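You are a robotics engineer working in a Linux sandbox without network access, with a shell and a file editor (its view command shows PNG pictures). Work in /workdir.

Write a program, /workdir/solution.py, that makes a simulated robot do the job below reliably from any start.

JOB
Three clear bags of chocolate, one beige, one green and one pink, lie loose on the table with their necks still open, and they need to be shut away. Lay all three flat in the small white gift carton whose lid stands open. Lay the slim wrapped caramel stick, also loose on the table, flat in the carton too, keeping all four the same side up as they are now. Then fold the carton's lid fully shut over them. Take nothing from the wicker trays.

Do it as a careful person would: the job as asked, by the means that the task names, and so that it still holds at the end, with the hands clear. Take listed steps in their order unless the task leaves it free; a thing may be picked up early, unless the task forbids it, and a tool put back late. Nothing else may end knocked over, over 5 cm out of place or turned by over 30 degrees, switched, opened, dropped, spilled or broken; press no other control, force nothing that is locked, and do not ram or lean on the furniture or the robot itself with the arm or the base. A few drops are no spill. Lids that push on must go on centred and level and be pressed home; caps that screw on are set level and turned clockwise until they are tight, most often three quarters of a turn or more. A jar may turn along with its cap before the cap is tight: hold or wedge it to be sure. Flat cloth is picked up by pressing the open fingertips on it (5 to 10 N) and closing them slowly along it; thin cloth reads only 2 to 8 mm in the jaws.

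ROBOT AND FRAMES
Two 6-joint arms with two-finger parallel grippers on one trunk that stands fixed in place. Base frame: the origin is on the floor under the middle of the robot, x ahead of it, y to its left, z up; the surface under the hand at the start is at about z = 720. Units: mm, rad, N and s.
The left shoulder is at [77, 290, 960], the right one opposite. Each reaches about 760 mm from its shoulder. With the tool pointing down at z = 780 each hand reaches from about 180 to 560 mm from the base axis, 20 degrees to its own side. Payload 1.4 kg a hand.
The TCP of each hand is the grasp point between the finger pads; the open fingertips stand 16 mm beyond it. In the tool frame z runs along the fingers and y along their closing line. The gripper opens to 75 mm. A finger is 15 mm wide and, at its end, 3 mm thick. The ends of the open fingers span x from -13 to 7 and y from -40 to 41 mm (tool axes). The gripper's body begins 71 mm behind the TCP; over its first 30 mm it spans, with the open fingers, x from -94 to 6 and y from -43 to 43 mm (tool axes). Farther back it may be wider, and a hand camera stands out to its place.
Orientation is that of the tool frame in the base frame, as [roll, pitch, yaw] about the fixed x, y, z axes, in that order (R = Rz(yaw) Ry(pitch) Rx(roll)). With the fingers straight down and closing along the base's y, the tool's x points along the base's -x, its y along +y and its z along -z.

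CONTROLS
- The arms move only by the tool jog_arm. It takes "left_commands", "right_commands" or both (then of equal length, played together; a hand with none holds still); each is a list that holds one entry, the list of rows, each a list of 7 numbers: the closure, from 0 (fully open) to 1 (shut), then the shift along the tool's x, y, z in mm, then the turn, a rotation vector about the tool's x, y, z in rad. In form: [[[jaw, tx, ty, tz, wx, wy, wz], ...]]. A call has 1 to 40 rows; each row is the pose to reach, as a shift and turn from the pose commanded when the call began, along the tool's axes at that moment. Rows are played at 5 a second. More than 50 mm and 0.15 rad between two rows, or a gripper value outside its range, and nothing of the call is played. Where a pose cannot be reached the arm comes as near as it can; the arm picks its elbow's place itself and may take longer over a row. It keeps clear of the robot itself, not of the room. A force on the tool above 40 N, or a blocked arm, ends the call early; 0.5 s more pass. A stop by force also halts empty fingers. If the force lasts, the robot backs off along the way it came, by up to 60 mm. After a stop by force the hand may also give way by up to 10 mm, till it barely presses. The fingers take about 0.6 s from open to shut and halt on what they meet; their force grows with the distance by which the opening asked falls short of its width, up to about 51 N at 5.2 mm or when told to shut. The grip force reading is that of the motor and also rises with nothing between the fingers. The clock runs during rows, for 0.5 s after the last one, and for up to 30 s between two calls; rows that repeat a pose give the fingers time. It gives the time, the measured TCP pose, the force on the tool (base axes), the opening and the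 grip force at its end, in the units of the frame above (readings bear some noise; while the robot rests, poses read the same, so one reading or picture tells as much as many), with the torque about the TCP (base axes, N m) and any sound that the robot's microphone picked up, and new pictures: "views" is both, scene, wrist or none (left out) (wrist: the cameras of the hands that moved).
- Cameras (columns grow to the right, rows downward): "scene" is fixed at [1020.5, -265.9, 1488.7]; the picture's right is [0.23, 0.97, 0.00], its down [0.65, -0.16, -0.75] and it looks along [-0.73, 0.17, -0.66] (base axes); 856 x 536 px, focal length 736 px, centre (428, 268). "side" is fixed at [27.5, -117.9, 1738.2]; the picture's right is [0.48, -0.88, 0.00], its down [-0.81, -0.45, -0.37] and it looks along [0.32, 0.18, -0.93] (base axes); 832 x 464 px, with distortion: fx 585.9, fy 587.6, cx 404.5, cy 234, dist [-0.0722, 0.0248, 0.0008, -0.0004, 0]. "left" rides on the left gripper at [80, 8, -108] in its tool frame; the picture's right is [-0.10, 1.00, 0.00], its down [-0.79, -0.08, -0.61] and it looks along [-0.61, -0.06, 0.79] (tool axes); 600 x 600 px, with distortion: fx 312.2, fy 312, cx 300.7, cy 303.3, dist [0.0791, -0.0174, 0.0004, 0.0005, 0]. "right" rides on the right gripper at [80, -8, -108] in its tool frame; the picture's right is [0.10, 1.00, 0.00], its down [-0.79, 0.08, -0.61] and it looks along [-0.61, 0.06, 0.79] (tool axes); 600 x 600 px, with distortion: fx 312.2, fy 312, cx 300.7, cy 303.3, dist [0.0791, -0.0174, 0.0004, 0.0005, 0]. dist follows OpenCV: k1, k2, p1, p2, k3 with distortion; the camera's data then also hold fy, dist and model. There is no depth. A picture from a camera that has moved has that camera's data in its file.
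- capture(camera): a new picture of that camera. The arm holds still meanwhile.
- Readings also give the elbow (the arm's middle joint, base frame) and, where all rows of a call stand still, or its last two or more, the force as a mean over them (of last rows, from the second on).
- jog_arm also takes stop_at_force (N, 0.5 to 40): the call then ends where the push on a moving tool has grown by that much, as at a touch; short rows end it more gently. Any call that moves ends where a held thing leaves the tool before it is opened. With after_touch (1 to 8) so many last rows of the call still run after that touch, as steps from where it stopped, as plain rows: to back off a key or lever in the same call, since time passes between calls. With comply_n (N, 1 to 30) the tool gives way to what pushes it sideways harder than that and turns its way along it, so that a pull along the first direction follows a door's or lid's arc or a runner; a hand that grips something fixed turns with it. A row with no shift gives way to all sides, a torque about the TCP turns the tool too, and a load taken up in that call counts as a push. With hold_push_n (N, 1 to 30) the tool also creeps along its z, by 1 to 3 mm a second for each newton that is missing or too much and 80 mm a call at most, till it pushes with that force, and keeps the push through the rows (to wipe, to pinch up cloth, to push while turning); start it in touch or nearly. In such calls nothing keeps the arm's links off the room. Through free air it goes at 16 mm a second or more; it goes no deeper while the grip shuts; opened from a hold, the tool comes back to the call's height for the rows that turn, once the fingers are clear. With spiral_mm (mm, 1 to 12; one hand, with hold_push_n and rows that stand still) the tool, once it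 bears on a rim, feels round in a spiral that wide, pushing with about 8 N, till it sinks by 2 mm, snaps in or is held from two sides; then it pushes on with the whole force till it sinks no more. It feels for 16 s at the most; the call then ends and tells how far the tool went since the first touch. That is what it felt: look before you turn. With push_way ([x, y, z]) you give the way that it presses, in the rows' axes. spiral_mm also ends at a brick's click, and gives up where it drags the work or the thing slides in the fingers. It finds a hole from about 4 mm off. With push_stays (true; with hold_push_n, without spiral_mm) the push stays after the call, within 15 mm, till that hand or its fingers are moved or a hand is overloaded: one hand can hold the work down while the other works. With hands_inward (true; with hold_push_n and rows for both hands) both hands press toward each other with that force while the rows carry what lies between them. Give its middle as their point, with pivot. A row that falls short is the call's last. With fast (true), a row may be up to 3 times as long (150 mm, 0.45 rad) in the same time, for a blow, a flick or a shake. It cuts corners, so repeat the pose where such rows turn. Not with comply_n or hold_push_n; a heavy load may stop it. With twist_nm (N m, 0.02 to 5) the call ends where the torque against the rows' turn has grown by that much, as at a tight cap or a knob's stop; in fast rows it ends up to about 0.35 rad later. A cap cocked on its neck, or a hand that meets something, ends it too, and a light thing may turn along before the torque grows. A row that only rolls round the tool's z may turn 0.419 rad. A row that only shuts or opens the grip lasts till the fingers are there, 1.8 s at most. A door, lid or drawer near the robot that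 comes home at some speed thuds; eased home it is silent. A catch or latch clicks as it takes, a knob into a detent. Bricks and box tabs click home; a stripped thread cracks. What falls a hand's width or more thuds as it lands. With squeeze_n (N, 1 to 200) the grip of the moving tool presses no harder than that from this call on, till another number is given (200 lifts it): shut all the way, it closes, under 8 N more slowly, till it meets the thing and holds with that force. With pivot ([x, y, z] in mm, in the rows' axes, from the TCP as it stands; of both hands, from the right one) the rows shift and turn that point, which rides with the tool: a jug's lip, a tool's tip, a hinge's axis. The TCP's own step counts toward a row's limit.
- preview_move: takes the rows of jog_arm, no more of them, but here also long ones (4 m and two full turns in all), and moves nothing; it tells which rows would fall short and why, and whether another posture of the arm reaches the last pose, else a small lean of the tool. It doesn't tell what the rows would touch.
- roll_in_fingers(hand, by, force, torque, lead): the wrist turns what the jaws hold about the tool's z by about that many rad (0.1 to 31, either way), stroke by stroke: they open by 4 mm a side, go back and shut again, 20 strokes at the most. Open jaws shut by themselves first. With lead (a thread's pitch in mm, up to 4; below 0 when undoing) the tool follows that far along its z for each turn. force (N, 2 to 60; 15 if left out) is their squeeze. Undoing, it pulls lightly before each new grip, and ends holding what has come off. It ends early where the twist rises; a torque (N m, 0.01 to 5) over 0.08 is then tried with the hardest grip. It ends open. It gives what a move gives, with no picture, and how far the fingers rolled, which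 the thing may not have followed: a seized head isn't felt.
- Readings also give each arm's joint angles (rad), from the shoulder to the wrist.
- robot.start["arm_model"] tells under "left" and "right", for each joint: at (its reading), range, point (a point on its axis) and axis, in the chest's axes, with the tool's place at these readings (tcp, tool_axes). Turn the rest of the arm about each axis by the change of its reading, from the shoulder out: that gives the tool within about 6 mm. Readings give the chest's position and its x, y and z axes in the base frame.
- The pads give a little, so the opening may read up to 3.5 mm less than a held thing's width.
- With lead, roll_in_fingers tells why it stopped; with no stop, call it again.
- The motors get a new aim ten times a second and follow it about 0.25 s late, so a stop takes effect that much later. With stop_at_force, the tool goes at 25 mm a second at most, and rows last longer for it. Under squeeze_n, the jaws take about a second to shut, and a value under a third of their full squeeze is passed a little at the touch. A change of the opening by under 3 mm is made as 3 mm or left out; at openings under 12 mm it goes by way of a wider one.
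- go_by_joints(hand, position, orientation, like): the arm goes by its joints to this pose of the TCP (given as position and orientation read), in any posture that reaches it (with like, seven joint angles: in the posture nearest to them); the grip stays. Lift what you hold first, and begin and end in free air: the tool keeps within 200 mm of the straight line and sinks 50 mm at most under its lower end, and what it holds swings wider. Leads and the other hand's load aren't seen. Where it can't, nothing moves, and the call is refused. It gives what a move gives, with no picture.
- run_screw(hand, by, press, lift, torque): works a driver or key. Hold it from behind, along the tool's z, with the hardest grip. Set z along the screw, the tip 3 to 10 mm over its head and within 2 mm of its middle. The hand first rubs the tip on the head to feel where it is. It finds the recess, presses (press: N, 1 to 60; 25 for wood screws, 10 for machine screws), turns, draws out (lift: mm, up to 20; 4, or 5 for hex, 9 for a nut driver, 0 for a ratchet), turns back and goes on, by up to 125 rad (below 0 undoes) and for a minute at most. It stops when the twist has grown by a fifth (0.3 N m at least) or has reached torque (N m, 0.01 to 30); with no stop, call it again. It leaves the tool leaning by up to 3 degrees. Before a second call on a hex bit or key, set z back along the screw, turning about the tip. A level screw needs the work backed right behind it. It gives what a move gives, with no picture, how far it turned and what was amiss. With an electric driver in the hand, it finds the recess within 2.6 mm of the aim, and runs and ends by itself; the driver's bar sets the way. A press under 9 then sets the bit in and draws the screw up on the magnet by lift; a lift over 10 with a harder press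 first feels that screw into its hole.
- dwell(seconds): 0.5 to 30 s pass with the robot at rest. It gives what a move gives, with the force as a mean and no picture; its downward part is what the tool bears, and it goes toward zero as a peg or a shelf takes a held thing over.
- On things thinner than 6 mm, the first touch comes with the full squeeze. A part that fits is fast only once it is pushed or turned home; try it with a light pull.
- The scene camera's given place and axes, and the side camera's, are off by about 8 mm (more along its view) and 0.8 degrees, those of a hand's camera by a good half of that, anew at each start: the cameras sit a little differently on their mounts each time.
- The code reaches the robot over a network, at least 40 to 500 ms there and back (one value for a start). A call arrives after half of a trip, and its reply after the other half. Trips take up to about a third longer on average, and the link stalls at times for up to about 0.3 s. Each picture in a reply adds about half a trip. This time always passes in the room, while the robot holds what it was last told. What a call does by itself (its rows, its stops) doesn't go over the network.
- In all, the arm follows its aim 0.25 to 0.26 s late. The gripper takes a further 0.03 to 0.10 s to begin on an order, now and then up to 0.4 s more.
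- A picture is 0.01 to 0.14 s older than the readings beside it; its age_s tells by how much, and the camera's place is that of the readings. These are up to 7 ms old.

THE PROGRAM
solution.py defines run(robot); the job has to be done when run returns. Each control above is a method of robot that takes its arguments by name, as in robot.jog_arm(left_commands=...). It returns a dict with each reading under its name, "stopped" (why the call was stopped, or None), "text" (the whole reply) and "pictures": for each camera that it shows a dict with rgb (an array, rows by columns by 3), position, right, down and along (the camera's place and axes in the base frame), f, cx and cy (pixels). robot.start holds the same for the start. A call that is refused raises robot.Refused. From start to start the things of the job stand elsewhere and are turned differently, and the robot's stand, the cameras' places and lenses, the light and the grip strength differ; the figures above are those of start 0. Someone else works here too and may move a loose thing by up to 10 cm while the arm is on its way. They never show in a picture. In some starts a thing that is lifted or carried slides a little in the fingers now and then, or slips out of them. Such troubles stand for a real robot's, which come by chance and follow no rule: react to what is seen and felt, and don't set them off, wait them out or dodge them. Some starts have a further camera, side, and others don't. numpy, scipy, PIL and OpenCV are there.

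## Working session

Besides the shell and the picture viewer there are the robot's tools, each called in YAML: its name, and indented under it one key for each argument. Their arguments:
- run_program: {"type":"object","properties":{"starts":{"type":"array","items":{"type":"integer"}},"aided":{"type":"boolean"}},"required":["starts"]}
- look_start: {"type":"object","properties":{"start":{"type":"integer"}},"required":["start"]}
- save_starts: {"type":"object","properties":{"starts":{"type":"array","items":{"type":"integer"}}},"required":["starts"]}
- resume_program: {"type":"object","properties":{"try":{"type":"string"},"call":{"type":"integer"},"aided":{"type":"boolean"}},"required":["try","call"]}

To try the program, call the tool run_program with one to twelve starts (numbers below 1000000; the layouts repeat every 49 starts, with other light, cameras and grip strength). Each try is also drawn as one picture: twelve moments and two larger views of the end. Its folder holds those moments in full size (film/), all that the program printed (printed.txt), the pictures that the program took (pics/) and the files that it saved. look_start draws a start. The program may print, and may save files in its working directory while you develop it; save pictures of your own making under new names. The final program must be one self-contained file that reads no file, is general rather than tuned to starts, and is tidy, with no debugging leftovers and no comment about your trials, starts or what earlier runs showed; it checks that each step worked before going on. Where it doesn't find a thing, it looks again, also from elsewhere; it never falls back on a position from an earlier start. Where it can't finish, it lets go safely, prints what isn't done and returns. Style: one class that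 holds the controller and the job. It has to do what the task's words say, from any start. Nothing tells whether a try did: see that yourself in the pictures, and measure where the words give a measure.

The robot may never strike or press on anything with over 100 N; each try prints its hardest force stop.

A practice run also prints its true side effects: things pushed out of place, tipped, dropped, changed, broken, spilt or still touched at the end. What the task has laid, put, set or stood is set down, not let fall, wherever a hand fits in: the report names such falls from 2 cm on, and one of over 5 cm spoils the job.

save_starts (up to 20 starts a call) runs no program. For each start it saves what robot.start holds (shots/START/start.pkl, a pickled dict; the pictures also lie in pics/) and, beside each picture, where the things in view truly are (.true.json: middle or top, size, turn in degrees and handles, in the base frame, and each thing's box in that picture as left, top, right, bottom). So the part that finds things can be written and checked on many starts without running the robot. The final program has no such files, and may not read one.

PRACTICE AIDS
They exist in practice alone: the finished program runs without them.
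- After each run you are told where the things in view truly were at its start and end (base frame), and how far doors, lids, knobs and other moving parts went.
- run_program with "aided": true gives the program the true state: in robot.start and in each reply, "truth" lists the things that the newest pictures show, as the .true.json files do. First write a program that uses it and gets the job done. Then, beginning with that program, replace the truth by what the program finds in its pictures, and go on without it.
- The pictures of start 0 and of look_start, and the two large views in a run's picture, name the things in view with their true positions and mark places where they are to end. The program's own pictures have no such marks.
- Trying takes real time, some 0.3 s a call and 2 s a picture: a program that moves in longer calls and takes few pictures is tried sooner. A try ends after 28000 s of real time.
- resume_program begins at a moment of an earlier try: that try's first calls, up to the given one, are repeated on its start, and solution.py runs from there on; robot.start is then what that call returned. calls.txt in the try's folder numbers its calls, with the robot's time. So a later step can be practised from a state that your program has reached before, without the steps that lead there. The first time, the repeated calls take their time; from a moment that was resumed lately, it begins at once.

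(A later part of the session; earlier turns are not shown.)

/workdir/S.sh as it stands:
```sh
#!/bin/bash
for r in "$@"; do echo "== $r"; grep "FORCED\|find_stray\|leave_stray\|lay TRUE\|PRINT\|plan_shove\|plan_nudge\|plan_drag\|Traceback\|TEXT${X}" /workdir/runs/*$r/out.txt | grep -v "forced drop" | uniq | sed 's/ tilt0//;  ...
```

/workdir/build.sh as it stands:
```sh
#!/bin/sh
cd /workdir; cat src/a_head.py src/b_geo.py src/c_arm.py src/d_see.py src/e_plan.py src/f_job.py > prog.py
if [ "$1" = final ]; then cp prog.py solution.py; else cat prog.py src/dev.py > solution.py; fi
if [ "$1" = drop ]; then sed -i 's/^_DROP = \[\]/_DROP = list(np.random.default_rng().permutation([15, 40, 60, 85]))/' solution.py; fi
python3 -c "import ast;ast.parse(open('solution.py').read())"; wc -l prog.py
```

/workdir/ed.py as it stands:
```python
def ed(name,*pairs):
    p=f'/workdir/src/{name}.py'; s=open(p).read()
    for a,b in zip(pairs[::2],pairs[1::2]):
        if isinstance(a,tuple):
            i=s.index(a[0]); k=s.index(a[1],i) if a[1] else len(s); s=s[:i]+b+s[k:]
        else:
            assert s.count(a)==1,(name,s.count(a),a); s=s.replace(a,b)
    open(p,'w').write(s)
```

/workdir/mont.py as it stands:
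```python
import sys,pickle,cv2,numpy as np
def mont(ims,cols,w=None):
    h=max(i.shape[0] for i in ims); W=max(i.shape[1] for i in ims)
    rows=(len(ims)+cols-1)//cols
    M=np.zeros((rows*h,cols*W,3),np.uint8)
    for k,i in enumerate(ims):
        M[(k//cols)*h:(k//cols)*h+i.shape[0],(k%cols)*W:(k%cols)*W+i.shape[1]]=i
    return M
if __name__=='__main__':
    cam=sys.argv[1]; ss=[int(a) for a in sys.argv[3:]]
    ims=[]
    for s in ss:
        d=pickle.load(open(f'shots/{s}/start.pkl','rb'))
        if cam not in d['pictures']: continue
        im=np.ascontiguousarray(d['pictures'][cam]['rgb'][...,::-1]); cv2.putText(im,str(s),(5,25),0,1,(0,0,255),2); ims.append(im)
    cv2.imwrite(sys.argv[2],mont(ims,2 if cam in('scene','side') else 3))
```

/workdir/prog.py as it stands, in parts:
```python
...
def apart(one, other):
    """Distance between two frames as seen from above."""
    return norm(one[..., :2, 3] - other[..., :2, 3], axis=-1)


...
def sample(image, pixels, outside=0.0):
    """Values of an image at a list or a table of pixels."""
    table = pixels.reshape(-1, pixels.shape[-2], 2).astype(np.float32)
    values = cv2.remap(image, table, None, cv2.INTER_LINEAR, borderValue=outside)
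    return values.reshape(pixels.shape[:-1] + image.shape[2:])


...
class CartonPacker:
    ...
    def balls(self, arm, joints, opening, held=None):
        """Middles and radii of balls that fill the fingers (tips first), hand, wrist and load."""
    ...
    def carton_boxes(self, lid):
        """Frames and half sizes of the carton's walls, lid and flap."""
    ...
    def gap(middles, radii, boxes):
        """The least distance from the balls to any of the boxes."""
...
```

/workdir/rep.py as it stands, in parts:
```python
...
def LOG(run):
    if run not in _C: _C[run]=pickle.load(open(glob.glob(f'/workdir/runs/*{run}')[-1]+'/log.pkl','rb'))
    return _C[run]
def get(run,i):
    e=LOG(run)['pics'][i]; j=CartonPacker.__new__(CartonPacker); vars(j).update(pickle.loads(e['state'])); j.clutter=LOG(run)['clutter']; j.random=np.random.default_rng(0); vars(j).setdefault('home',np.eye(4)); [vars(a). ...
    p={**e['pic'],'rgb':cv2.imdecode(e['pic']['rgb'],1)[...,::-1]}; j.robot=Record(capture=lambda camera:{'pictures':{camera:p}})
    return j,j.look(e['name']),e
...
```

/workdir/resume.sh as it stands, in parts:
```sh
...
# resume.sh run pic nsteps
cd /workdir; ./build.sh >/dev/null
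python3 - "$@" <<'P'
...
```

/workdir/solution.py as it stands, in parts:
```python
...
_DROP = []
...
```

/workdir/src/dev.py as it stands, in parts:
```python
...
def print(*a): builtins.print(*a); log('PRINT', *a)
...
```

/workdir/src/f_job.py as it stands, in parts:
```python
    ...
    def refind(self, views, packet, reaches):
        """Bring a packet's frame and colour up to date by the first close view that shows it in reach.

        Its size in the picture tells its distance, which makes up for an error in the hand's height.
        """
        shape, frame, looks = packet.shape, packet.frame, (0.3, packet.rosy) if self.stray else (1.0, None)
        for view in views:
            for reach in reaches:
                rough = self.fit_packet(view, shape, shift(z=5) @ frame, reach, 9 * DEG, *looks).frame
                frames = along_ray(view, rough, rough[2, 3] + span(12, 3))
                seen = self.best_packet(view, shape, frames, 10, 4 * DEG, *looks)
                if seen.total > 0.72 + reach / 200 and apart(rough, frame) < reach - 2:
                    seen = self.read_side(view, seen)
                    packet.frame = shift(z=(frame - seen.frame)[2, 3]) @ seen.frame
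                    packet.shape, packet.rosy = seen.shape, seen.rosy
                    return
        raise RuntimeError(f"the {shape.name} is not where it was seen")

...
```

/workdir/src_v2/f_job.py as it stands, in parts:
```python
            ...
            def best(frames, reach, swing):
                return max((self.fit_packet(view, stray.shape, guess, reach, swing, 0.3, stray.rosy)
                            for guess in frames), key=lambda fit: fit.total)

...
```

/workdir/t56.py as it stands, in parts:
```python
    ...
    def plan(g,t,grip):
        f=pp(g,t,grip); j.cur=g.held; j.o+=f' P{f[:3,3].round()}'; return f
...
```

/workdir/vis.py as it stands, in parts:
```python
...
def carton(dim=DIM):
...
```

```bash
cd /workdir && python3 - <<'E'
s=open('build.sh').read()
s=s.replace("_DROP = list(np.random.default_rng().permutation([15, 40, 60, 85]))","_G = np.random.default_rng(); _DROP = [None] * 3 + [_G.uniform(15, 70)]; _DROP[_G.integers(1, 3)] = _G.uniform(15, 70)")
open('build.sh','w').write(s)
E
./build.sh drop; grep -n "^_G" solution.py; rm -rf runs/*/pics
```

```text
1609 prog.py
1687:_G = np.random.default_rng(); _DROP = [None] * 3 + [_G.uniform(15, 70)]; _DROP[_G.integers(1, 3)] = _G.uniform(15, 70)
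```

run_program:
  starts: [2001,2004,2008,2010,2011,2016]
  aided: true

```text
start 2001: the program ran to its end; ended at 1298 s after 433 calls; force stops 0; side effects: none; picture: runs/043_start2001/film.png
truly, at the start (base frame, mm): filled almond bag middle [312.0, -84.0, 724.0], turned 66.0 degrees; gift carton top [286.0, 64.0, 722.0], turned 67.0 degrees; filled matcha bag middle [260.0, -212.0, 724.0], turned 20.0 degrees; filled strawberry bag middle [444.0, 132.0, 724.0], turned 154.0 degrees; spare caramel slim stick middle [580.0, 105.0, 723.0], turned 45.0 degrees; gift carton lid middle [318.0, 142.0, 810.0], turned to 120.1 degrees (shut 0.0, open 150.0); gift carton middle [286.0, 64.0, 739.0], turned 67.0 degrees
truly, at the end (base frame, mm): filled almond bag middle [263.0, 33.0, 737.0], turned 64.0 degrees; gift carton top [267.0, 38.0, 722.0], turned 63.0 degrees; filled matcha bag middle [255.0, 24.0, 728.0], turned 62.0 degrees; filled strawberry bag middle [257.0, 26.0, 745.0], turned 67.0 degrees; spare caramel slim stick middle [264.0, 28.0, 753.0], turned -117.0 degrees; gift carton lid middle [265.0, 35.0, 759.0], turned to -0.0 degrees (shut 0.0, open 150.0); lemon cake middle [352.0, -465.0, 762.0], turned -96.0 degrees; berry cake middle [316.0, -465.0, 759.0], turned -97.0 degrees; berry cake middle [286.0, -462.0, 760.0], turned -96.0 degrees; lemon cake middle [381.0, -467.0, 762.0], turned -97.0 degrees; lemon cake middle [411.0, -470.0, 764.0], turned -96.0 degrees; white cake middle [348.0, -519.0, 762.0], turned -97.0 degrees; pistachio cake middle [316.0, -522.0, 761.0], turned -97.0 degrees; white cake middle [380.0, -521.0, 764.0], turned -96.0 degrees; cake menu card middle [248.0, -503.0, 757.0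], turned -97.0 degrees; pistachio cake middle [287.0, -518.0, 761.0], turned -97.0 degrees
truly, parts that move: gift carton lid turns from 0 (shut) to 150 (open) degrees: 120.1 at the start, -0 to 121.4 on the way, -0 at the end
Setback: forced drop.
Setback: forced drop.
The job is done.

start 2004: the program ran to its end; ended at 806 s after 266 calls; force stops 0; side effects: none; picture: runs/043_start2004/film.png
truly, at the start (base frame, mm): filled almond bag middle [377.0, -166.0, 724.0], turned 110.0 degrees; gift carton top [326.0, 48.0, 722.0], turned 137.0 degrees; filled matcha bag middle [354.0, -320.0, 724.0], turned -161.0 degrees; filled strawberry bag middle [385.0, 248.0, 724.0], turned 119.0 degrees; spare caramel slim stick middle [565.0, 221.0, 723.0], turned 53.0 degrees; gift carton lid middle [264.0, 104.0, 810.0], turned to 120.1 degrees (shut 0.0, open 150.0); gift carton middle [326.0, 48.0, 739.0], turned 137.0 degrees; sponge middle [587.0, 390.0, 736.0]; blueberry name card middle [590.0, -298.0, 734.0], turned -93.0 degrees; berry cake middle [321.0, -483.0, 760.0], turned -90.0 degrees; berry cake middle [350.0, -483.0, 759.0], turned -91.0 degrees; lemon cake middle [387.0, -480.0, 762.0], turned -90.0 degrees; spray bottle trigger middle [715.0, 407.0, 945.0], turned to -0.0 degrees (shut 0.0, open 20.0); blueberry chocolate bar middle [641.0, -302.0, 755.0], turned -97.0 degrees; lemon cake middle [416.0, -479.0, 762.0], turned -91.0 degrees; paper cup middle [693.0, -41.0, 759.0], turned -90.0 degrees
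truly, at the end (base frame, mm): filled almond bag middle [327.0, 47.0, 728.0], turned 138.0 degrees; gift carton top [326.0, 47.0, 722.0], turned 137.0 degrees; filled matcha bag middle [324.0, 39.0, 737.0], turned -50.0 degrees; filled strawberry bag middle [325.0, 41.0, 745.0], turned 137.0 degrees; spare caramel slim stick middle [329.0, 47.0, 753.0], turned -42.0 degrees; gift carton lid middle [329.0, 44.0, 759.0], turned to -0.0 degrees (shut 0.0, open 150.0); berry cake middle [321.0, -483.0, 760.0], turned -90.0 degrees; berry cake middle [350.0, -483.0, 759.0], turned -91.0 degrees; lemon cake middle [387.0, -480.0, 762.0], turned -90.0 degrees; lemon cake middle [416.0, -479.0, 762.0], turned -91.0 degrees; lemon cake middle [446.0, -479.0, 764.0], turned -91.0 degrees; cake menu card middle [286.0, -528.0, 757.0], turned -91.0 degrees; pistachio cake middle [327.0, -540.0, 761.0], turned -91.0 degrees; white cake middle [388.0, -535.0, 762.0], turned -91.0 degrees; pistachio cake middle [357.0, -540.0, 761.0], turned -91.0 degrees; white cake middle [420.0, -533.0, 764.0], turned -91.0 degrees
truly, parts that move: gift carton lid turns from 0 (shut) to 150 (open) degrees: 120.1 at the start, -0 to 120.7 on the way, -0 at the end; spray bottle trigger turns from 0 (shut) to 20 (open) degrees: -0 at the start, -0 to -0 on the way, -0 at the end
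Setback: forced drop.
Setback: forced drop.
The job is done.

start 2008: the program ran to its end; ended at 789 s after 285 calls; force stops 0; side effects: spare caramel slim stick was let fall 3 cm into its place; picture: runs/043_start2008/film.png
truly, at the start (base frame, mm): filled almond bag middle [270.0, -167.0, 724.0], turned -80.0 degrees; gift carton top [491.0, 39.0, 722.0], turned 76.0 degrees; filled matcha bag middle [376.0, -255.0, 724.0], turned -83.0 degrees; filled strawberry bag middle [331.0, 291.0, 724.0], turned 70.0 degrees; spare caramel slim stick middle [453.0, 268.0, 723.0], turned -160.0 degrees; gift carton lid middle [511.0, 120.0, 810.0], turned to 120.1 degrees (shut 0.0, open 150.0); cake menu card middle [321.0, -425.0, 757.0], turned -84.0 degrees; pistachio cake middle [363.0, -431.0, 761.0], turned -84.0 degrees; berry cake middle [349.0, -376.0, 760.0], turned -83.0 degrees; pistachio cake middle [392.0, -428.0, 761.0], turned -84.0 degrees; tart menu card middle [332.0, -523.0, 749.0], turned -84.0 degrees; berry cake middle [379.0, -373.0, 759.0], turned -84.0 degrees; milk tart middle [373.0, -537.0, 760.0], turned -85.0 degrees; dark cake middle [407.0, -480.0, 757.0], turned -83.0 degrees; white cake middle [423.0, -419.0, 762.0], turned -84.0 degrees; lemon cake middle [415.0, -365.0, 762.0], turned -83.0 degrees
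truly, at the end (base frame, mm): filled almond bag middle [502.0, 33.0, 737.0], turned 76.0 degrees; gift carton top [491.0, 38.0, 722.0], turned 76.0 degrees; filled matcha bag middle [496.0, 36.0, 745.0], turned 76.0 degrees; filled strawberry bag middle [499.0, 37.0, 728.0], turned 74.0 degrees; spare caramel slim stick middle [471.0, 38.0, 753.0], turned -104.0 degrees; gift carton lid middle [490.0, 35.0, 759.0], turned to -0.0 degrees (shut 0.0, open 150.0); berry cake middle [349.0, -376.0, 760.0], turned -83.0 degrees; berry cake middle [379.0, -373.0, 759.0], turned -84.0 degrees; lemon cake middle [415.0, -365.0, 762.0], turned -83.0 degrees; lemon cake middle [443.0, -360.0, 762.0], turned -84.0 degrees; cake menu card middle [321.0, -425.0, 756.0], turned -84.0 degrees; pistachio cake middle [363.0, -431.0, 761.0], turned -84.0 degrees; pistachio cake middle [392.0, -428.0, 761.0], turned -84.0 degrees; white cake middle [423.0, -419.0, 762.0], turned -84.0 degrees; lemon cake middle [473.0, -356.0, 764.0], turned -84.0 degrees; white cake middle [454.0, -413.0, 764.0], turned -84.0 degrees
truly, parts that move: gift carton lid turns from 0 (shut) to 150 (open) degrees: 120.1 at the start, 0 to 120.5 on the way, -0 at the end; spray bottle trigger turns from 0 (shut) to 20 (open) degrees: -0 at the start, -0 to -0 on the way, -0 at the end
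Setback: forced drop.
Setback: forced drop.
The job is done.

start 2010: the program ran to its end; ended at 1340 s after 534 calls; force stops 0; side effects: none; picture: runs/043_start2010/film.png
truly, at the start (base frame, mm): filled almond bag middle [432.0, -157.0, 724.0], turned 106.0 degrees; gift carton top [420.0, 78.0, 722.0], turned -3.0 degrees; filled matcha bag middle [331.0, -273.0, 724.0], turned -121.0 degrees; filled strawberry bag middle [425.0, 255.0, 724.0], turned 31.0 degrees; spare caramel slim stick middle [630.0, 189.0, 723.0], turned 159.0 degrees; gift carton lid middle [503.0, 73.0, 810.0], turned to 120.1 degrees (shut 0.0, open 150.0); lemon cake middle [302.0, -498.0, 762.0], turned -97.0 degrees; berry cake middle [266.0, -497.0, 759.0], turned -97.0 degrees; berry cake middle [236.0, -494.0, 760.0], turned -97.0 degrees; lemon cake middle [331.0, -500.0, 762.0], turned -97.0 degrees; lemon cake middle [361.0, -503.0, 764.0], turned -97.0 degrees; white cake middle [298.0, -552.0, 762.0], turned -97.0 degrees; pistachio cake middle [266.0, -554.0, 761.0], turned -97.0 degrees; pistachio cake middle [236.0, -550.0, 761.0], turned -97.0 degrees; white cake middle [330.0, -554.0, 764.0], turned -97.0 degrees; cake menu card middle [197.0, -534.0, 757.0], turned -97.0 degrees
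truly, at the end (base frame, mm): filled almond bag middle [415.0, 80.0, 737.0], turned 176.0 degrees; gift carton top [417.0, 78.0, 722.0], turned -3.0 degrees; filled matcha bag middle [419.0, 79.0, 728.0], turned -3.0 degrees; filled strawberry bag middle [418.0, 76.0, 745.0], turned 177.0 degrees; spare caramel slim stick middle [419.0, 73.0, 753.0], turned 177.0 degrees; gift carton lid middle [414.0, 78.0, 759.0], turned to -0.0 degrees (shut 0.0, open 150.0); lemon cake middle [331.0, -500.0, 762.0], turned -97.0 degrees; lemon cake middle [302.0, -498.0, 762.0], turned -97.0 degrees; lemon cake middle [361.0, -503.0, 764.0], turned -97.0 degrees; berry cake middle [266.0, -497.0, 759.0], turned -97.0 degrees; berry cake middle [236.0, -494.0, 760.0], turned -97.0 degrees; blueberry name card middle [525.0, -339.0, 734.0], turned -99.0 degrees; caramel name card middle [515.0, -407.0, 734.0], turned -99.0 degrees; white cake middle [330.0, -554.0, 764.0], turned -97.0 degrees; white cake middle [361.0, -557.0, 768.0], turned -97.0 degrees; white cake middle [298.0, -552.0, 762.0], turned -97.0 degrees
truly, parts that move: gift carton lid turns from 0 (shut) to 150 (open) degrees: 120.1 at the start, -0 to 142.8 on the way, -0 at the end; spray bottle trigger turns from 0 (shut) to 20 (open) degrees: -0 at the start, -0 to -0 on the way, -0 at the end
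Setback: the bag is not where it was seen.
Setback: forced drop.
Setback: the left arm was stopped: stopped in row 29 (left hand): the held thing left the tool; the commanded pose is now the measured one.
Setback: the caramel stick is not where it was seen.
Setback: the caramel stick is not where it was seen.
Setback: forced drop.
The job is done.

start 2011: the program ran to its end; ended at 805 s after 296 calls; force stops 0; side effects: spare stick was dropped, not set down; spare stick doesn't lie flat; spare caramel slim stick was let fall 6 cm into its place; picture: runs/043_start2011/film.png
truly, at the start (base frame, mm): filled almond bag middle [496.0, -148.0, 724.0], turned -118.0 degrees; gift carton top [455.0, 37.0, 722.0], turned -100.0 degrees; filled matcha bag middle [362.0, -268.0, 724.0], turned -54.0 degrees; filled strawberry bag middle [381.0, 188.0, 724.0], turned -18.0 degrees; spare caramel slim stick middle [662.0, 140.0, 723.0], turned 135.0 degrees; gift carton lid middle [441.0, -46.0, 810.0], turned to 120.1 degrees (shut 0.0, open 150.0); berry cake middle [315.0, -506.0, 760.0], turned -93.0 degrees; cake menu card middle [279.0, -549.0, 757.0], turned -94.0 degrees; berry cake middle [345.0, -508.0, 759.0], turned -94.0 degrees; pistachio cake middle [319.0, -563.0, 761.0], turned -94.0 degrees; lemon cake middle [381.0, -506.0, 762.0], turned -93.0 degrees; pistachio cake middle [348.0, -565.0, 761.0], turned -94.0 degrees; white cake middle [380.0, -561.0, 762.0], turned -94.0 degrees; lemon cake middle [410.0, -506.0, 762.0], turned -94.0 degrees; white cake middle [412.0, -561.0, 764.0], turned -93.0 degrees; lemon cake middle [440.0, -508.0, 764.0], turned -93.0 degrees
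truly, at the end (base frame, mm): filled almond bag middle [457.0, 39.0, 745.0], turned -101.0 degrees; gift carton top [457.0, 38.0, 722.0], turned -100.0 degrees; filled matcha bag middle [457.0, 37.0, 737.0], turned -101.0 degrees; filled strawberry bag middle [456.0, 37.0, 728.0], turned -101.0 degrees; spare caramel slim stick middle [476.0, 72.0, 728.0], turned 79.0 degrees; gift carton lid middle [457.0, 41.0, 759.0], turned to -0.0 degrees (shut 0.0, open 150.0); berry cake middle [315.0, -506.0, 760.0], turned -93.0 degrees; berry cake middle [345.0, -508.0, 759.0], turned -94.0 degrees; lemon cake middle [381.0, -506.0, 762.0], turned -93.0 degrees; lemon cake middle [410.0, -506.0, 762.0], turned -94.0 degrees; lemon cake middle [440.0, -508.0, 764.0], turned -93.0 degrees; cake menu card middle [279.0, -549.0, 757.0], turned -94.0 degrees; pistachio cake middle [319.0, -563.0, 761.0], turned -94.0 degrees; white cake middle [380.0, -561.0, 762.0], turned -94.0 degrees; pistachio cake middle [348.0, -565.0, 761.0], turned -94.0 degrees; white cake middle [412.0, -561.0, 764.0], turned -93.0 degrees
truly, parts that move: gift carton lid turns from 0 (shut) to 150 (open) degrees: 120.1 at the start, -0 to 120.6 on the way, -0 at the end; spray bottle trigger turns from 0 (shut) to 20 (open) degrees: -0 at the start, -0 to -0 on the way, -0 at the end
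Setback: forced drop.
Setback: forced drop.
Not done: making sure that a caramel stick lies flat.

start 2016: the program ran to its end; ended at 1040 s after 393 calls; force stops 0; side effects: spare stick was dropped, not set down; spare stick doesn't lie flat; spare caramel slim stick was let fall 17 cm into its place; picture: runs/043_start2016/film.png
truly, at the start (base frame, mm): filled almond bag middle [451.0, -163.0, 724.0], turned 51.0 degrees; gift carton top [567.0, -43.0, 722.0], turned 152.0 degrees; filled matcha bag middle [639.0, -184.0, 724.0], turned 128.0 degrees; filled strawberry bag middle [356.0, 193.0, 724.0], turned 74.0 degrees; spare caramel slim stick middle [507.0, 262.0, 723.0], turned -156.0 degrees; gift carton lid middle [493.0, -4.0, 810.0], turned to 120.1 degrees (shut 0.0, open 150.0); gift carton middle [567.0, -43.0, 739.0], turned 152.0 degrees; sponge middle [345.0, 488.0, 736.0]
truly, at the end (base frame, mm): filled almond bag middle [560.0, -43.0, 728.0], turned 152.0 degrees; gift carton top [568.0, -43.0, 722.0], turned 152.0 degrees; filled matcha bag middle [569.0, -39.0, 737.0], turned 153.0 degrees; filled strawberry bag middle [577.0, -48.0, 745.0], turned -29.0 degrees; spare caramel slim stick middle [525.0, -42.0, 732.0], turned -27.0 degrees; gift carton lid middle [571.0, -45.0, 759.0], turned to -0.0 degrees (shut 0.0, open 150.0); spray bottle trigger middle [431.0, 584.0, 945.0], turned to -0.0 degrees (shut 0.0, open 20.0); sponge middle [345.0, 488.0, 736.0]; spray bottle middle [467.0, 591.0, 855.0], turned 10.0 degrees
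truly, parts that move: gift carton lid turns from 0 (shut) to 150 (open) degrees: 120.1 at the start, -0 to 120.8 on the way, -0 at the end; spray bottle trigger turns from 0 (shut) to 20 (open) degrees: -0 at the start, -0 to -0 on the way, -0 at the end
Setback: forced drop.
Setback: the right arm was stopped: stopped in row 5 (right hand): the held thing left the tool; the commanded pose is now the measured one.
Setback: forced drop.
Not done: making sure that a caramel stick lies flat.
```

```bash
cd /workdir && W=135 ./S.sh $(ls runs | grep ^043) | awk '/lay TRUE/ && !f{next} /FORCED/{f=1} /^==/{f=0} {print}'
```

```text
== 043_start2001
[69] lay  matc [-9 1 8]
[91] FORCED DROP [-42.1 -20.9 72 ]/89.9
[108] find_stray p38 s0.63 c1.00 [29.2 -4.5 2.7]/89.6 nod1 ERR matcha [ -2.5 -38.9 -1.3]/-0.8
[108] leave_stray False wholeTrue  almo [-38 -20 41] y-2 t13 | matc [-9 1 8]
[111] plan_drag 0.2
[143] find_stray p52 s0.48 c1.00 [32.1 -9.3 3.5]/90.7 nod2 ERR matcha [ -8.2 -40.9 -0.5]/0.4
[143] leave_stray False wholeTrue  almo [-37 -20 41] y-3 t13 | matc [-9 1 8]
[146] plan_drag 2.6
[173] find_stray p64 s0.58 c0.99 [-40.4 -18.9 37 ]/89.7 nod-2 ERR almond [1.9 4.2 1 ]/4.4 tilt15
[173] leave_stray False wholeTrue  almo [-37 -19 40] y-4 t15 | matc [-15 3 8]
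[210] find_stray p73 s0.73 c0.84 [-15.2 4 4 ]/88.8 nod-0 ERR matcha [3.4 0.3 0 ]/0.7
[210] leave_stray True wholeTrue  matc [-15 3 8]
[249] lay  almo [-5 -0 17] | matc [-17 3 8]
[290] lay  almo [-6 0 17] | matc [-17 3 8] | stra [-5 1 25]
[297] plan_nudge 0.6 left from[-73 0] [-53 53] x[ 0.6 0.8 -0 ] z[ 0.3 -0.2 -0.9]
[331] FORCED DROP [-38.1 -29.8 90.9]/-75.7
[343] find_stray p109 s0.69 c1.00 [-37.4 -31.4 36 ]/-73.9 nod2 ERR caramel [-5 -0 -0]/0.1 tilt3
[343] leave_stray False wholeTrue  almo [-6 0 17] | matc [-17 3 8] | stra [-5 1 25] | cara [-36 -34 40] y17 t3
[377] find_stray p118 s0.83 c0.97 [-10.1 2.1 21 ]/94.6 nod-0 ERR strawberry [2.2 0.1 0 ]/2.5
[377] leave_stray True wholeTrue  almo [-6 0 17] | matc [-17 3 8] | stra [-10 2 25]
[413] lay  almo [-6 1 17] | matc [-17 3 8] | stra [-15 3 25] y4 t0 | cara [-10 -2 33]
[424] TEXT None ['heard: thud']
[433] PRINT The job is done.
== 043_start2004
[64] lay  almo [ 1 -1 8]
[85] FORCED DROP [ 0.1 16.7 67.2]/-90.3
[98] find_stray p35 s0.81 c0.85 [-0.7 5.2 12.5]/-97.5 nod-0 ERR matcha [ 1.3 -1.2 -0.5]/1.5
[98] leave_stray True wholeTrue  almo [ 1 -1 8] | matc [-1 7 17] y-8 t0
[134] lay  almo [ 0 -0 8] | matc [-1 7 17] y-8 t0 | stra [-1 5 25]
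[156] FORCED DROP [-18.1 -48.2 69.4]/-80.1
[171] find_stray p58 s0.76 c0.97 [-18.9 -49.5 31.9]/-68.4 nod-14 ERR caramel [-0.8 -1.7 -1.1]/-1.5 tilt15
[171] leave_stray False wholeTrue  almo [ 0 -0 8] | matc [-1 7 17] y-8 t0 | stra [ 0 6 25] | cara [-18 -50 37] y24 t15
[209] find_stray p68 s0.91 c0.98 [ 0.5 5.7 21 ]/89.7 nod-0 ERR matcha [ 1.5 -0.9 8 ]/-171.4
[209] leave_stray True wholeTrue  almo [ 0 -0 8] | matc [-1 7 17] y-8 t0 | stra [ 1 5 25]
[245] lay  almo [-0 -1 8] | matc [-3 6 17] y-7 t0 | stra [-3 5 25] | cara [-2 -2 33]
[256] TEXT None ['heard: thud']
[266] PRINT The job is done.
== 043_start2008
[64] lay  stra [ 1 -7 8]
[76] find_stray p29 s0.85 c0.92 [ 1.1 -6.9 4 ]/88.6 nod-0 ERR strawberry [-3 0.4 0 ]/0.5
[76] leave_stray True wholeTrue  stra [ 1 -7 8]
[113] lay  almo [ -2 -10 17] | stra [ 1 -8 8]
[123] find_stray p44 s0.81 c0.99 [ -1.8 -12 12.5]/89.8 nod-0 ERR almond [-5.5 1 -0.5]/-0.3
[123] leave_stray True wholeFalse  almo [ -2 -10 17] | stra [ 1 -8 8]
[130] plan_nudge 0.3 right from[-20 -0] [-7.8 74.6] x[-1 -0.3 -0 ] z[ 0.1 -0.2 -1 ]
[149] plan_nudge none
[162] FORCED DROP [-53.4 20.8 66.9]/69.2
[175] find_stray p62 s0.76 c0.56 [-85.7 24.7 0 ]/89.3 nod-0 ERR matcha [-1.6 2.1 0 ]/0.2
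[175] leave_stray False wholeFalse  almo [ -2 -10 17] | matc [-84 23 4] | stra [ 1 -8 8]
[178] plan_nudge 0.1 right from[-20 0] [-63.8 -39.4] x[-0.7 0.7 -0 ] z[ 0 -0 -1]
[229] lay  almo [ -2 -11 17] | matc [-1 -4 25] | stra [ 1 -8 8]
[250] FORCED DROP [-1.2 17 69.7]/-89.9
[263] find_stray p85 s0.83 c0.97 [-4.2 21.3 29.5]/-89.4 nod-0 ERR caramel [0.6 0 0.5]/0.5 tilt5
[263] leave_stray True wholeTrue  almo [ -2 -11 17] | matc [-1 -4 25] | stra [ 1 -8 8] | cara [-5 19 33] y0 t5
[273] TEXT None ['heard: thud']
[285] PRINT The job is done.
== 043_start2010
[70] lay  matc [2 2 8]
[80] PRINT Setback: the bag is not where it was seen.
[120] lay  almo [-2 4 17] | matc [1 3 8]
[142] FORCED DROP [ 1.5 22.9 69.1]/90.1
[155] find_stray p50 s0.73 c0.98 [-1.2 22 29.1]/90.9 nod-14 ERR strawberry [2.5 0.1 3.1]/1.3 tilt8
[155] leave_stray False wholeTrue  almo [-2 4 17] | matc [1 3 8] | stra [-1 21 30] y0 t8
[192] find_stray p59 s0.78 c1.00 [-3.2 2.9 12.5]/-92.4 nod-0 ERR almond [ 1.9 -0.3 -0.5]/-1.3
[192] leave_stray True wholeTrue  almo [-3 5 17] | matc [1 3 8]
[213] TEXT stopped in row 29 (left hand): the held thing left the tool; the commanded pose is now the measured one ['stopped in row 29 
[213] PRINT Setback: the left arm was stopped: stopped in row 29 (left hand): the held thing left the tool; the commanded pose is now t
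[224] find_stray p72 s0.84 c0.97 [-96 -73.6 0 ]/-47.8 nod-0 ERR strawberry [-0.4 0.7 0 ]/-0.3
[224] leave_stray False wholeTrue  almo [-3 5 17] | matc [1 3 8] | stra [-95 -73 4] y43 t0
[256] lay  almo [-2 3 17] | matc [2 2 8] | stra [ 0 0 25]
[263] plan_nudge 1.3 left from[-13 0] [-130.7 50.2] x[-0.7 0 -0.7] z[ 0.7 -0 -0.7]
[285] plan_nudge 1.5 left from[-13 -0] [-129.3 53.6] x[-0.6 0.4 -0.7] z[ 0.7 -0.1 -0.7]
[307] plan_nudge none
[310] PRINT Setback: the caramel stick is not where it was seen.
[321] plan_nudge none
[359] PRINT Setback: the caramel stick is not where it was seen.
[427] FORCED DROP [-2.9 40.7 68.2]/-91.2
[440] find_stray p128 s0.63 c0.99 [-5.7 46.1 29.5]/-90.3 nod-0 ERR caramel [-7.2 -0.9 -3.5]/0.6 tilt7
[440] leave_stray False wholeTrue  almo [-2 3 17] | matc [2 2 8] | stra [ 0 0 25] | cara [-6 43 37] y0 t7
[478] find_stray p137 s0.86 c0.95 [ 1 -1.9 21 ]/-89.9 nod-0 ERR matcha [ 1.2 1.5 17 ]/-178.9
[478] leave_stray True wholeTrue  almo [-2 3 17] | matc [2 2 8] | stra [ 1 -1 25]
[514] lay  almo [-1 3 17] | matc [2 2 8] | stra [ 1 -2 25] | cara [ 3 -5 33]
[525] TEXT None ['heard: thud']
[534] PRINT The job is done.
== 043_start2011
[66] lay  stra [2 0 8]
[104] lay  matc [ 1 1 17] | stra [2 0 8]
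[126] FORCED DROP [ -1.1 24.6 117.3]/-105.9
[141] find_stray p45 s0.78 c0.99 [-3.2 21.3 29.4]/-107.4 nod5 ERR almond [1.4 1.1 0.4]/1.1 tilt9
[141] leave_stray False wholeTrue  almo [-3 22 33] y-19 t9 | matc [ 1 1 17] | stra [2 0 8]
[178] find_stray p54 s0.90 c0.91 [ 0.8 1.1 12.5]/90.2 nod-0 ERR strawberry [-0.5 0.4 8.5]/0.7
[178] leave_stray True wholeTrue  matc [ 1 0 17] | stra [ 2 -1 8]
[218] lay  almo [-1 -1 25] | matc [ 1 0 17] | stra [ 1 -1 8]
[225] plan_nudge 1.4 left from[-13 30] [-53 53] x[-0.7 -0.1 -0.7] z[ 0.7 -0.2 -0.7]
[262] FORCED DROP [-21.3 17.5 70.8]/-82.8
[275] find_stray p81 s0.95 c0.97 [-37.8 16.5 3.3]/-91.3 nod-1 ERR caramel [-2.5 -0.3 -0.7]/-0.7 tilt7
[275] leave_stray True wholeTrue  almo [ 0 -1 25] | matc [ 1 0 17] | stra [ 1 -1 8] | cara [-37 13 8] y-1 t7
[286] TEXT None ['heard: thud']
[296] PRINT Not done: making sure that a caramel stick lies flat.
== 043_start2016
[63] lay  almo [2 9 8]
[84] FORCED DROP [-34 35.2 65.4]/84.3
[98] find_stray p36 s0.76 c0.91 [-22.5 30.4 23.6]/95.3 nod-13 ERR matcha [ 2 4.9 -0.4]/0.3 tilt12
[98] leave_stray False wholeTrue  almo [2 9 8] | matc [-23 30 28] y5 t12
[101] plan_drag 1.0
[122] find_stray p43 s0.50 c0.90 [-18.5 27.8 21.6]/97.5 nod-13 ERR matcha [ 2 5.6 -2.4]/0.5 tilt12
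[122] leave_stray False wholeFalse  almo [7 4 8] | matc [-18 27 28] y7 t12
[161] find_stray p52 s0.84 c1.00 [7.3 5.3 4 ]/89.7 nod-0 ERR almond [1.6 5 0 ]/-0.1
[161] leave_stray True wholeTrue  almo [8 4 8]
[198] lay  almo [8 4 8] | matc [ 5 -2 17]
[205] plan_nudge 0.1 left from[-20 -39] [-21.3 -71.9] x[-1 0.1 -0 ] z[ 0 -0 -1]
[256] lay  almo [7 4 8] | matc [ 3 -4 17] | stra [-1 -3 25]
[263] plan_nudge 0.1 left from[-13 30] [-68.5 -30.5] x[ 0.2 -1 -0 ] z[-0 0 -1]
[284] plan_nudge none
[329] TEXT stopped in row 5 (right hand): the held thing left the tool; the commanded pose is now the measured one ['stopped in row 5 (
[329] PRINT Setback: the right arm was stopped: stopped in row 5 (right hand): the held thing left the tool; the commanded pose is now 
[342] find_stray p99 s0.63 c0.98 [311.2 -92.5 5.5]/-109.2 nod-3 ERR caramel [1.7 0.6 6.5]/-0.0
[342] leave_stray False wholeTrue  almo [7 4 8] | matc [ 3 -4 17] | stra [-1 -3 25]
[359] FORCED DROP [ 21.5 10.3 194.7]/-89.6
[360] TEXT None ['heard: thud']
[372] find_stray p108 s0.73 c0.95 [39.6 22.6 8.6]/-87.9 nod0 ERR caramel [-4.9 -3.6 0.6]/1.3 tilt29
[372] leave_stray True wholeTrue  almo [6 3 8] | matc [ 1 -5 17] | stra [-11 -1 25] | cara [38 18 12] y1 t29
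[385] TEXT None ['heard: thud']
[393] PRINT Not done: making sure that a caramel stick lies flat.
```

```bash
cd /workdir && export OMP_NUM_THREADS=1 OPENBLAS_NUM_THREADS=1; python3 - <<'E'
from ed import ed
ed('d_see','''        tints = [np.median(part, (0, 1)) for part in np.array_split(sample(shade, pixels)[..., 1:], 5)]
        best.whole = norm(np.ptp(tints, axis=0)) < 0.055
''','')
ed('f_job','''                    stray.doubtful = stray.doubtful and not packet.whole
''','','''        """Note that a hand is empty; its packet is stray till it is known where that lies.

        One that has fallen may have rolled over: it is doubtful till its sweet shows whole.
        """
''','''        """Note that a hand is empty; its packet is stray till it is known where that lies."""
''')
ed('e_plan','''        plan.cost += 2 * self.pushes
''','''        plan.cost += 2 * self.pushes + apart(self.carton.frame, self.home) / 5
''')
E
awk -F'[][]' '$2>=258 && $2<=425' runs/043_start2010/out.txt | grep -v "slide miss\|attempt\|fit_carton\|set_jaw w0" | sed 's/fit_packet //; s/ tilt0//; s/ sz[78]//; s/  */ /g; s/ c0.00//; s/ rot\[[^]]*\]//; s/\.\([] ]\)/\1/g' | uniq | cut -c1-120 | head -60
```

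```text
[261] track_carton [416 82.6 720 ]/-2.4 lid121.0 ERR [0.9 2.6 0 ]/0.6
[261] note_packets p81 car 2.08 [635 191] | car 1.35 [772 343]
[261] plan_grip 8.5 left p45 s-20 l-4 a-28 w64 RELAY [460 300 720]/135.0
[263] best_packet p82 refind o0.37 s0.57 r0.08 t0.88 ERR caramel [ -0.5 -11 15 ]/0.0
[263] plan_grip inf left p-45 s-30 l-4 a-45 w70 
[263] plan_nudge 1.3 left from[-13 0] [-130.7 50.2] x[-0.7 0 -0.7] z[ 0.7 -0 -0.7]
[272] lower h0.4 d[6 0.1] F[1.5, 1.0, -0.3]
[281] track_carton [414.6 81.4 720 ]/-2.4 lid121.0 ERR [-0.4 1.3 0 ]/0.6
[281] note_packets p86 car 2.08 [640 189] | car 1.28 [771 341]
[281] plan_grip 8.6 left p45 s-20 l-4 a-28 w64 RELAY [460 300 720]/135.0
[283] best_packet p87 refind o0.34 s0.53 r0.09 t0.83 ERR caramel [-3.4 -8 12 ]/-0.5
[285] best_packet p88 refind o0.90 s0.49 r0.08 t1.33 ERR caramel [-8.9 -2.6 12 ]/-0.5
[285] plan_grip 8.2 left p45 s-20 l-4 a-28 w64 RELAY [460 300 720]/135.0
[285] plan_nudge 1.5 left from[-13 -0] [-129.3 53.6] x[-0.6 0.4 -0.7] z[ 0.7 -0.1 -0.7]
[296] lower h6.4 d[10 -3.1] F[0.1, -0.8, 0.2]
[305] track_carton [415.9 81.7 720 ]/-2.6 lid121.0 ERR [0.8 1.8 0 ]/0.4
[305] note_packets p92 car 2.11 [639 190] | car 1.32 [774 341]
[305] plan_grip 8.5 left p45 s-20 l-4 a-28 w64 RELAY [460 300 720]/135.0
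[307] best_packet p93 refind o0.35 s0.57 r0.08 t0.88 ERR caramel [ 0.1 -10.7 15 ]/1.0
[307] plan_grip 9.2 left p45 s-20 l0 a-28 w64 RELAY [460 300 720]/135.0
[307] plan_nudge none
[310] best_packet p94 refind o0.65 s0.55 r0.07 t1.10 ERR caramel [ 15.5 -14.8 18 ]/-2.0
[310] PRINT Setback: the caramel stick is not where it was seen.
[319] track_carton [417.3 80.1 720 ]/-3.0 lid121.0 ERR [2.3 0.2 0 ]/0.0
[319] note_packets p98 car 2.11 [639 190] | car 1.36 [774 341]
[319] plan_grip 9.0 left p45 s-20 l-4 a-28 w64 RELAY [460 240 720]/90.0
[321] best_packet p99 refind o0.53 s0.49 r0.09 t0.98 ERR caramel [-6.3 2.7 0 ]/-0.5
[321] plan_grip 8.9 left p45 s-20 l-4 a-28 w64 RELAY [460 240 720]/90.0
[321] plan_nudge none
[324] best_packet p100 refind o0.74 s0.51 r0.08 t1.25 ERR caramel [ 13.1 -12 15 ]/-2.0
[332] lower h10.4 d[3 0.1] F[9.4, -4.7, -1.8]
[333] set_jaw w28.1
[346] lower h4.3 d[ 1.2 -3 ] F[0.9, 1.8, 1.0]
[354] track_carton [415.1 85.6 720 ]/-2.1 lid121.0 ERR [-0.2 5.6 0 ]/0.9
[354] note_packets p105 car 1.95 [460 223] | car 1.32 [773 343]
[354] plan_grip 0.0 left p7 s0 l0 a-12 w54 
[356] best_packet p106 refind o0.74 s0.72 r0.10 t1.36 ERR caramel [-1.6 0.7 12 ]/-1.5
[356] plan_grip 1.4 left p0 s0 l0 a20 w54 
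[359] best_packet p107 refind o0.37 s0.59 r0.04 t0.86 ERR caramel [-17.7 -1 18 ]/178.5
[359] PRINT Setback: the caramel stick is not where it was seen.
[367] track_carton [414 84.4 720 ]/-2.1 lid121.0 ERR [-1.2 4.3 0 ]/0.9
[367] note_packets p111 car 1.96 [459 221] | car 1.29 [772 341]
[367] plan_grip 0.2 left p15 s0 l0 a-12 w54 
[369] best_packet p112 refind o0.73 s0.70 r0.10 t1.34 ERR caramel [-3.7 0.8 12 ]/-1.5
[369] plan_grip 1.6 left p-15 s0 l0 a5 w54 
[372] best_packet p113 refind o0.32 s0.64 r0.06 t0.89 ERR caramel [-34.4 -0.2 18 ]/180.0
[379] lower h4.3 d[ 3.7 -0.8] F[4.0, 0.0, 1.4]
[380] set_jaw w28.6
[382] p114 pick o0.01 s0.48 r0.01 c1.00 t1.05 moved[-2.9 5.7 0 ]/-12.0 ERR caramel [-54.8 3.2 1.5]/-10.5 tilt1
[382] p114 pick o0.06 s0.51 r0.01 c1.00 t1.13 moved[-13.4 11.7 0 ]/-3.0 ERR caramel [-65.5 8.9 1.6]/-1.5 tilt1
[385] p115 turn_over o0.18 s0.41 r0.01 c0.69 t0.79 moved[-5.6 3.2 0 ]/9.0 ERR caramel [ -4.5 59.6 -34.4]/-86.8 tilt84
[385] p115 turn_over o0.11 s0.49 r0.01 c0.78 t0.91 moved[-13.8 -18.2 0 ]/15.0 ERR caramel [ -4.3 50.2 -55.3]/-86.5 tilt8
[404] lower h3.4 d[6.7 0.1] F[1.0, 0.4, -0.6]
[412] track_carton [414.7 84.4 720 ]/-2.0 lid121.0 ERR [-0.5 4.4 0 ]/1.0
[412] note_packets p119 car 1.80 [336 282] | car 1.30 [773 341]
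[412] plan_grip 0.0 left p7 s0 l0 a-12 w54 
[414] best_packet p120 refind o0.94 s0.68 r0.10 t1.46 ERR caramel [-5.4 0.8 9 ]/-0.5
[414] plan_grip 0.0 left p7 s0 l0 a-12 w54 
[417] best_packet p121 refind o0.89 s0.66 r0.10 t1.38 ERR caramel [-8.7 1.9 9 ]/1.0
[423] lower h0.7 d[ 0.4 -0.6] F[-3.5, 1.1, 1.1]
```

```bash
cd /workdir && export OMP_NUM_THREADS=1 OPENBLAS_NUM_THREADS=1; ./build.sh; python3 rep.py 043_start2010 107 113 115 82 88 100; grep -A2 "calibrate" runs/043_start2010/out.txt | cut -c1-170; awk -F'[][]' '$2>=385 && $2<=404' runs/043_start2010/out.txt | cut -c1-100
```

```text
1603 prog.py
[31] calibrate n10 miss[1.5 1.  1.9 1.2 2.1 1.6 1.5 1.8 1.1 3.9] ERR [1.3 1.1 0. ]/-0.2
    off[-0.5 -0.4 -0.4 -4.9 -1.7 -0.2] sag[0.3 0.4 3.3 7.8] m[-2.9 -2.  -4.4]
    off[-0.   0.1  0.   2.1  2.4  3.6] sag[0.6 0.4 2.9 7.3] m[ 3.1  3.6 -7.1]
[385] fit_packet p115 turn_over o0.18 s0.41 r0.01 c0.69 t0.79 moved[-5.6  3.2  0. ]/9.0 ERR caramel 
[385] fit_packet p115 turn_over o0.11 s0.49 r0.01 c0.78 t0.91 moved[-13.8 -18.2   0. ]/15.0 ERR cara
[388] set_jaw w0.0
[399] slide miss[-2.   0.3  0.6]
[404] lower h3.4 d[6.7 0.1] rot[-1.   1.  -0.1] F[1.0, 0.4, -0.6]
```

View /workdir/v/a.png

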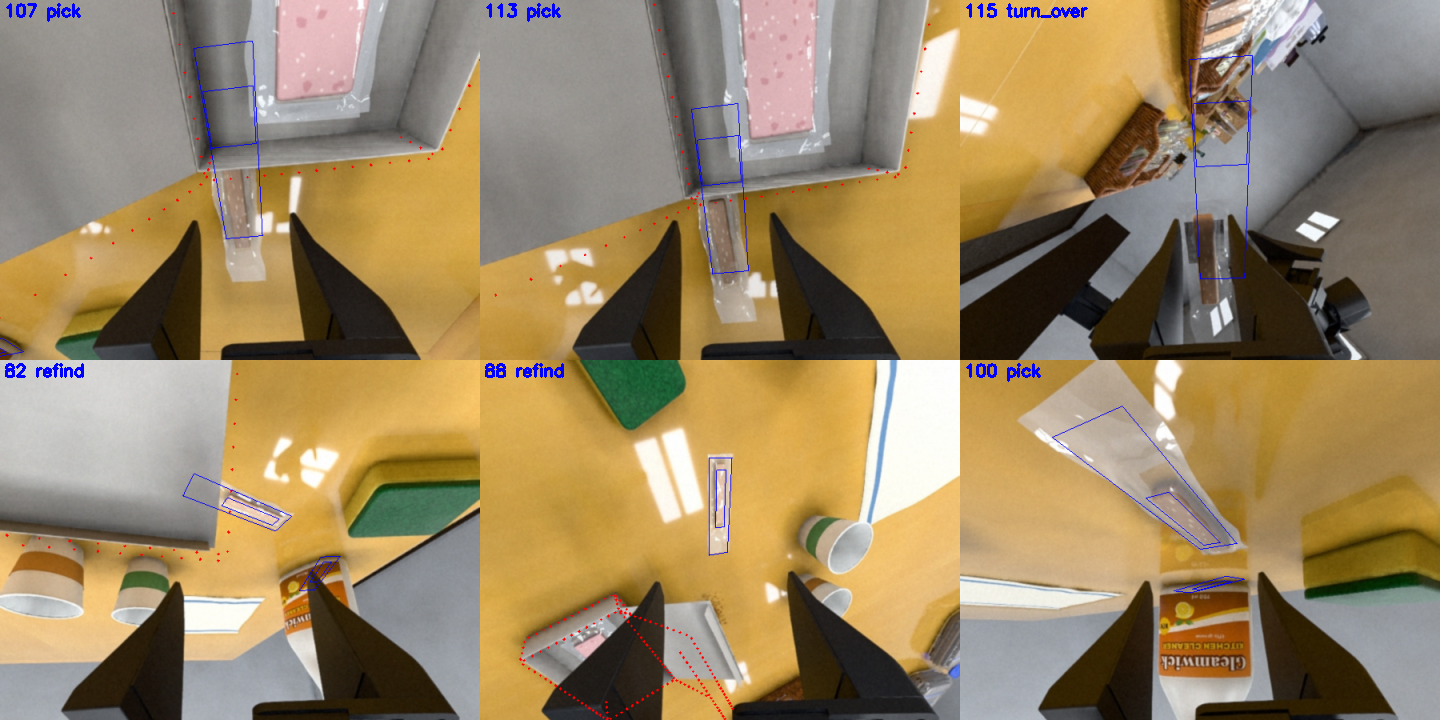

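```bash
cd /workdir && export OMP_NUM_THREADS=1 OPENBLAS_NUM_THREADS=1; python3 - <<'E'
from rep import *
run='043_start2010'; L=LOG(run); last=None
for i,e in enumerate(L['pics']):
    t=e['truth'].get('gift carton lid',{}).get('now')
    if last is None or abs(t-last)>2: print(i,e['call'],e['why'],t); last=t
j,v,e=get(run,82)
for m in L['moves']:
    if 263<=m['n']<=277:
        a=j.arms[m['hand']]; W=np.vstack([m['here'],m['W']]); Q=np.concatenate([np.linspace(p,q,12) for p,q in zip(W,W[1:])])
        mid,r=j.balls(a,Q,0.0); B=j.carton_boxes(j.carton.lid)[4:]
        g=np.array([j.gap(mid[:,k:k+1],r[k:k+1],B) for k in range(len(r))]); k,s=np.unravel_index(g.argmin(),g.shape)
        print(m['n'],m['why'],f'gap{g.min():.1f} ball{k} at{s}/{len(Q)}')
E
grep "track_carton" runs/043_start2010/out.txt | grep -o "^\[[0-9]*\]\|lid[0-9.]*" | paste - - | uniq -f1; tail -12 runs/043_start2010/out.txt | cut -c1-120; grep -h "fit_carton" runs/043_start2010/out.txt | sed -n '8,20p' | cut -c1-100
```

```text
0 5 find_carton 120.1
34 92 pick 128.4
35 104 pick 142.4
95 316 survey 131.9
102 351 survey 129.7
151 532 see_lid -0.0
264 travel gap21.1 ball22 at57/60
265 slide gap20.0 ball22 at0/12
266 lower gap20.1 ball29 at11/12
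267 lower gap18.5 ball29 at11/12
268 lower gap17.2 ball29 at0/12
269 lower gap16.3 ball29 at11/12
270 lower gap15.6 ball29 at11/12
272 push gap18.9 ball29 at0/24
274 lift gap60.3 ball25 at0/24
275 travel gap66.6 ball25 at11/60
[37]	lid121.0
[519] track_carton [415.1  84.6 720. ]/-2.0 lid121.0 ERR [-0.1  4.6  0. ]/1.0
[519] note_packets p150 car 1.31 [774. 341.]
[519] plan_fold 0.9 left x[ 0.1  0.9 -0.5] z[ 0.2 -0.5 -0.9]
[520] set_jaw w0.0
[525]   TEXT None ['heard: thud']
[529] lower h3.0 d[ 4.1 -2.5] rot[-1.5 -0.8  0.4] F[1.6, -1.4, 1.6]
[532] fit_carton p151 left met118 share1.00 lid0.0 ERR [ 2.1 -1.1  3.3]/-0.2
[532] fit_carton p151 left met98 share1.00 lid2.0 ERR [ 2.3 -0.9  2.9]/-0.1
[532] fit_carton p151 left met80 share0.70 lid67.8 ERR [ 2.1 -0.9  3.6]/-0.1
[532] attempt shut_lid True clock1330.6 real1863 cpu346 rss393
[534] PRINT The job is done.
[534] {'jog_arm': 1352.1, 'capture': 125.6} 152
[125] fit_carton p41 right met99 share0.80 lid121.0 ERR [ 0.6 -1.2  1.8]/-0.2
[150] fit_carton p48 scene met101 share0.59 lid121.0 ERR [ 1.5  2.1 -0. ]/0.3
[150] fit_carton p48 side met103 share0.66 lid121.0 ERR [ 1.8  1.5 -0.8]/-0.0
[150] fit_carton p48 left met132 share0.75 lid121.0 ERR [ 0.1  1.5 -2.3]/0.4
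[150] fit_carton p48 right met93 share0.79 lid121.0 ERR [-0.9  0.1  2.3]/0.0
[152] fit_carton p49 left met58 share0.78 lid121.0 ERR [-0.2  0.7  0.5]/-0.1
[155] fit_carton p50 left met85 share0.74 lid121.0 ERR [0.6 0.4 0.5]/-0.0
[187] fit_carton p57 scene met110 share0.65 lid121.0 ERR [2.3 1.7 0.6]/0.4
[187] fit_carton p57 side met104 share0.67 lid121.0 ERR [ 1.8  1.3 -0.9]/0.1
[187] fit_carton p57 left met134 share0.76 lid121.0 ERR [-0.4  0.1 -2. ]/0.1
[187] fit_carton p57 right met92 share0.79 lid121.0 ERR [-0.9  0.2  2.3]/0.1
[192] fit_carton p59 right met85 share0.74 lid121.0 ERR [ 0.4 -0.4 -1.5]/0.2
[197] fit_carton p63 scene met109 share0.64 lid121.0 ERR [2.2 1.7 0.5]/0.3
```

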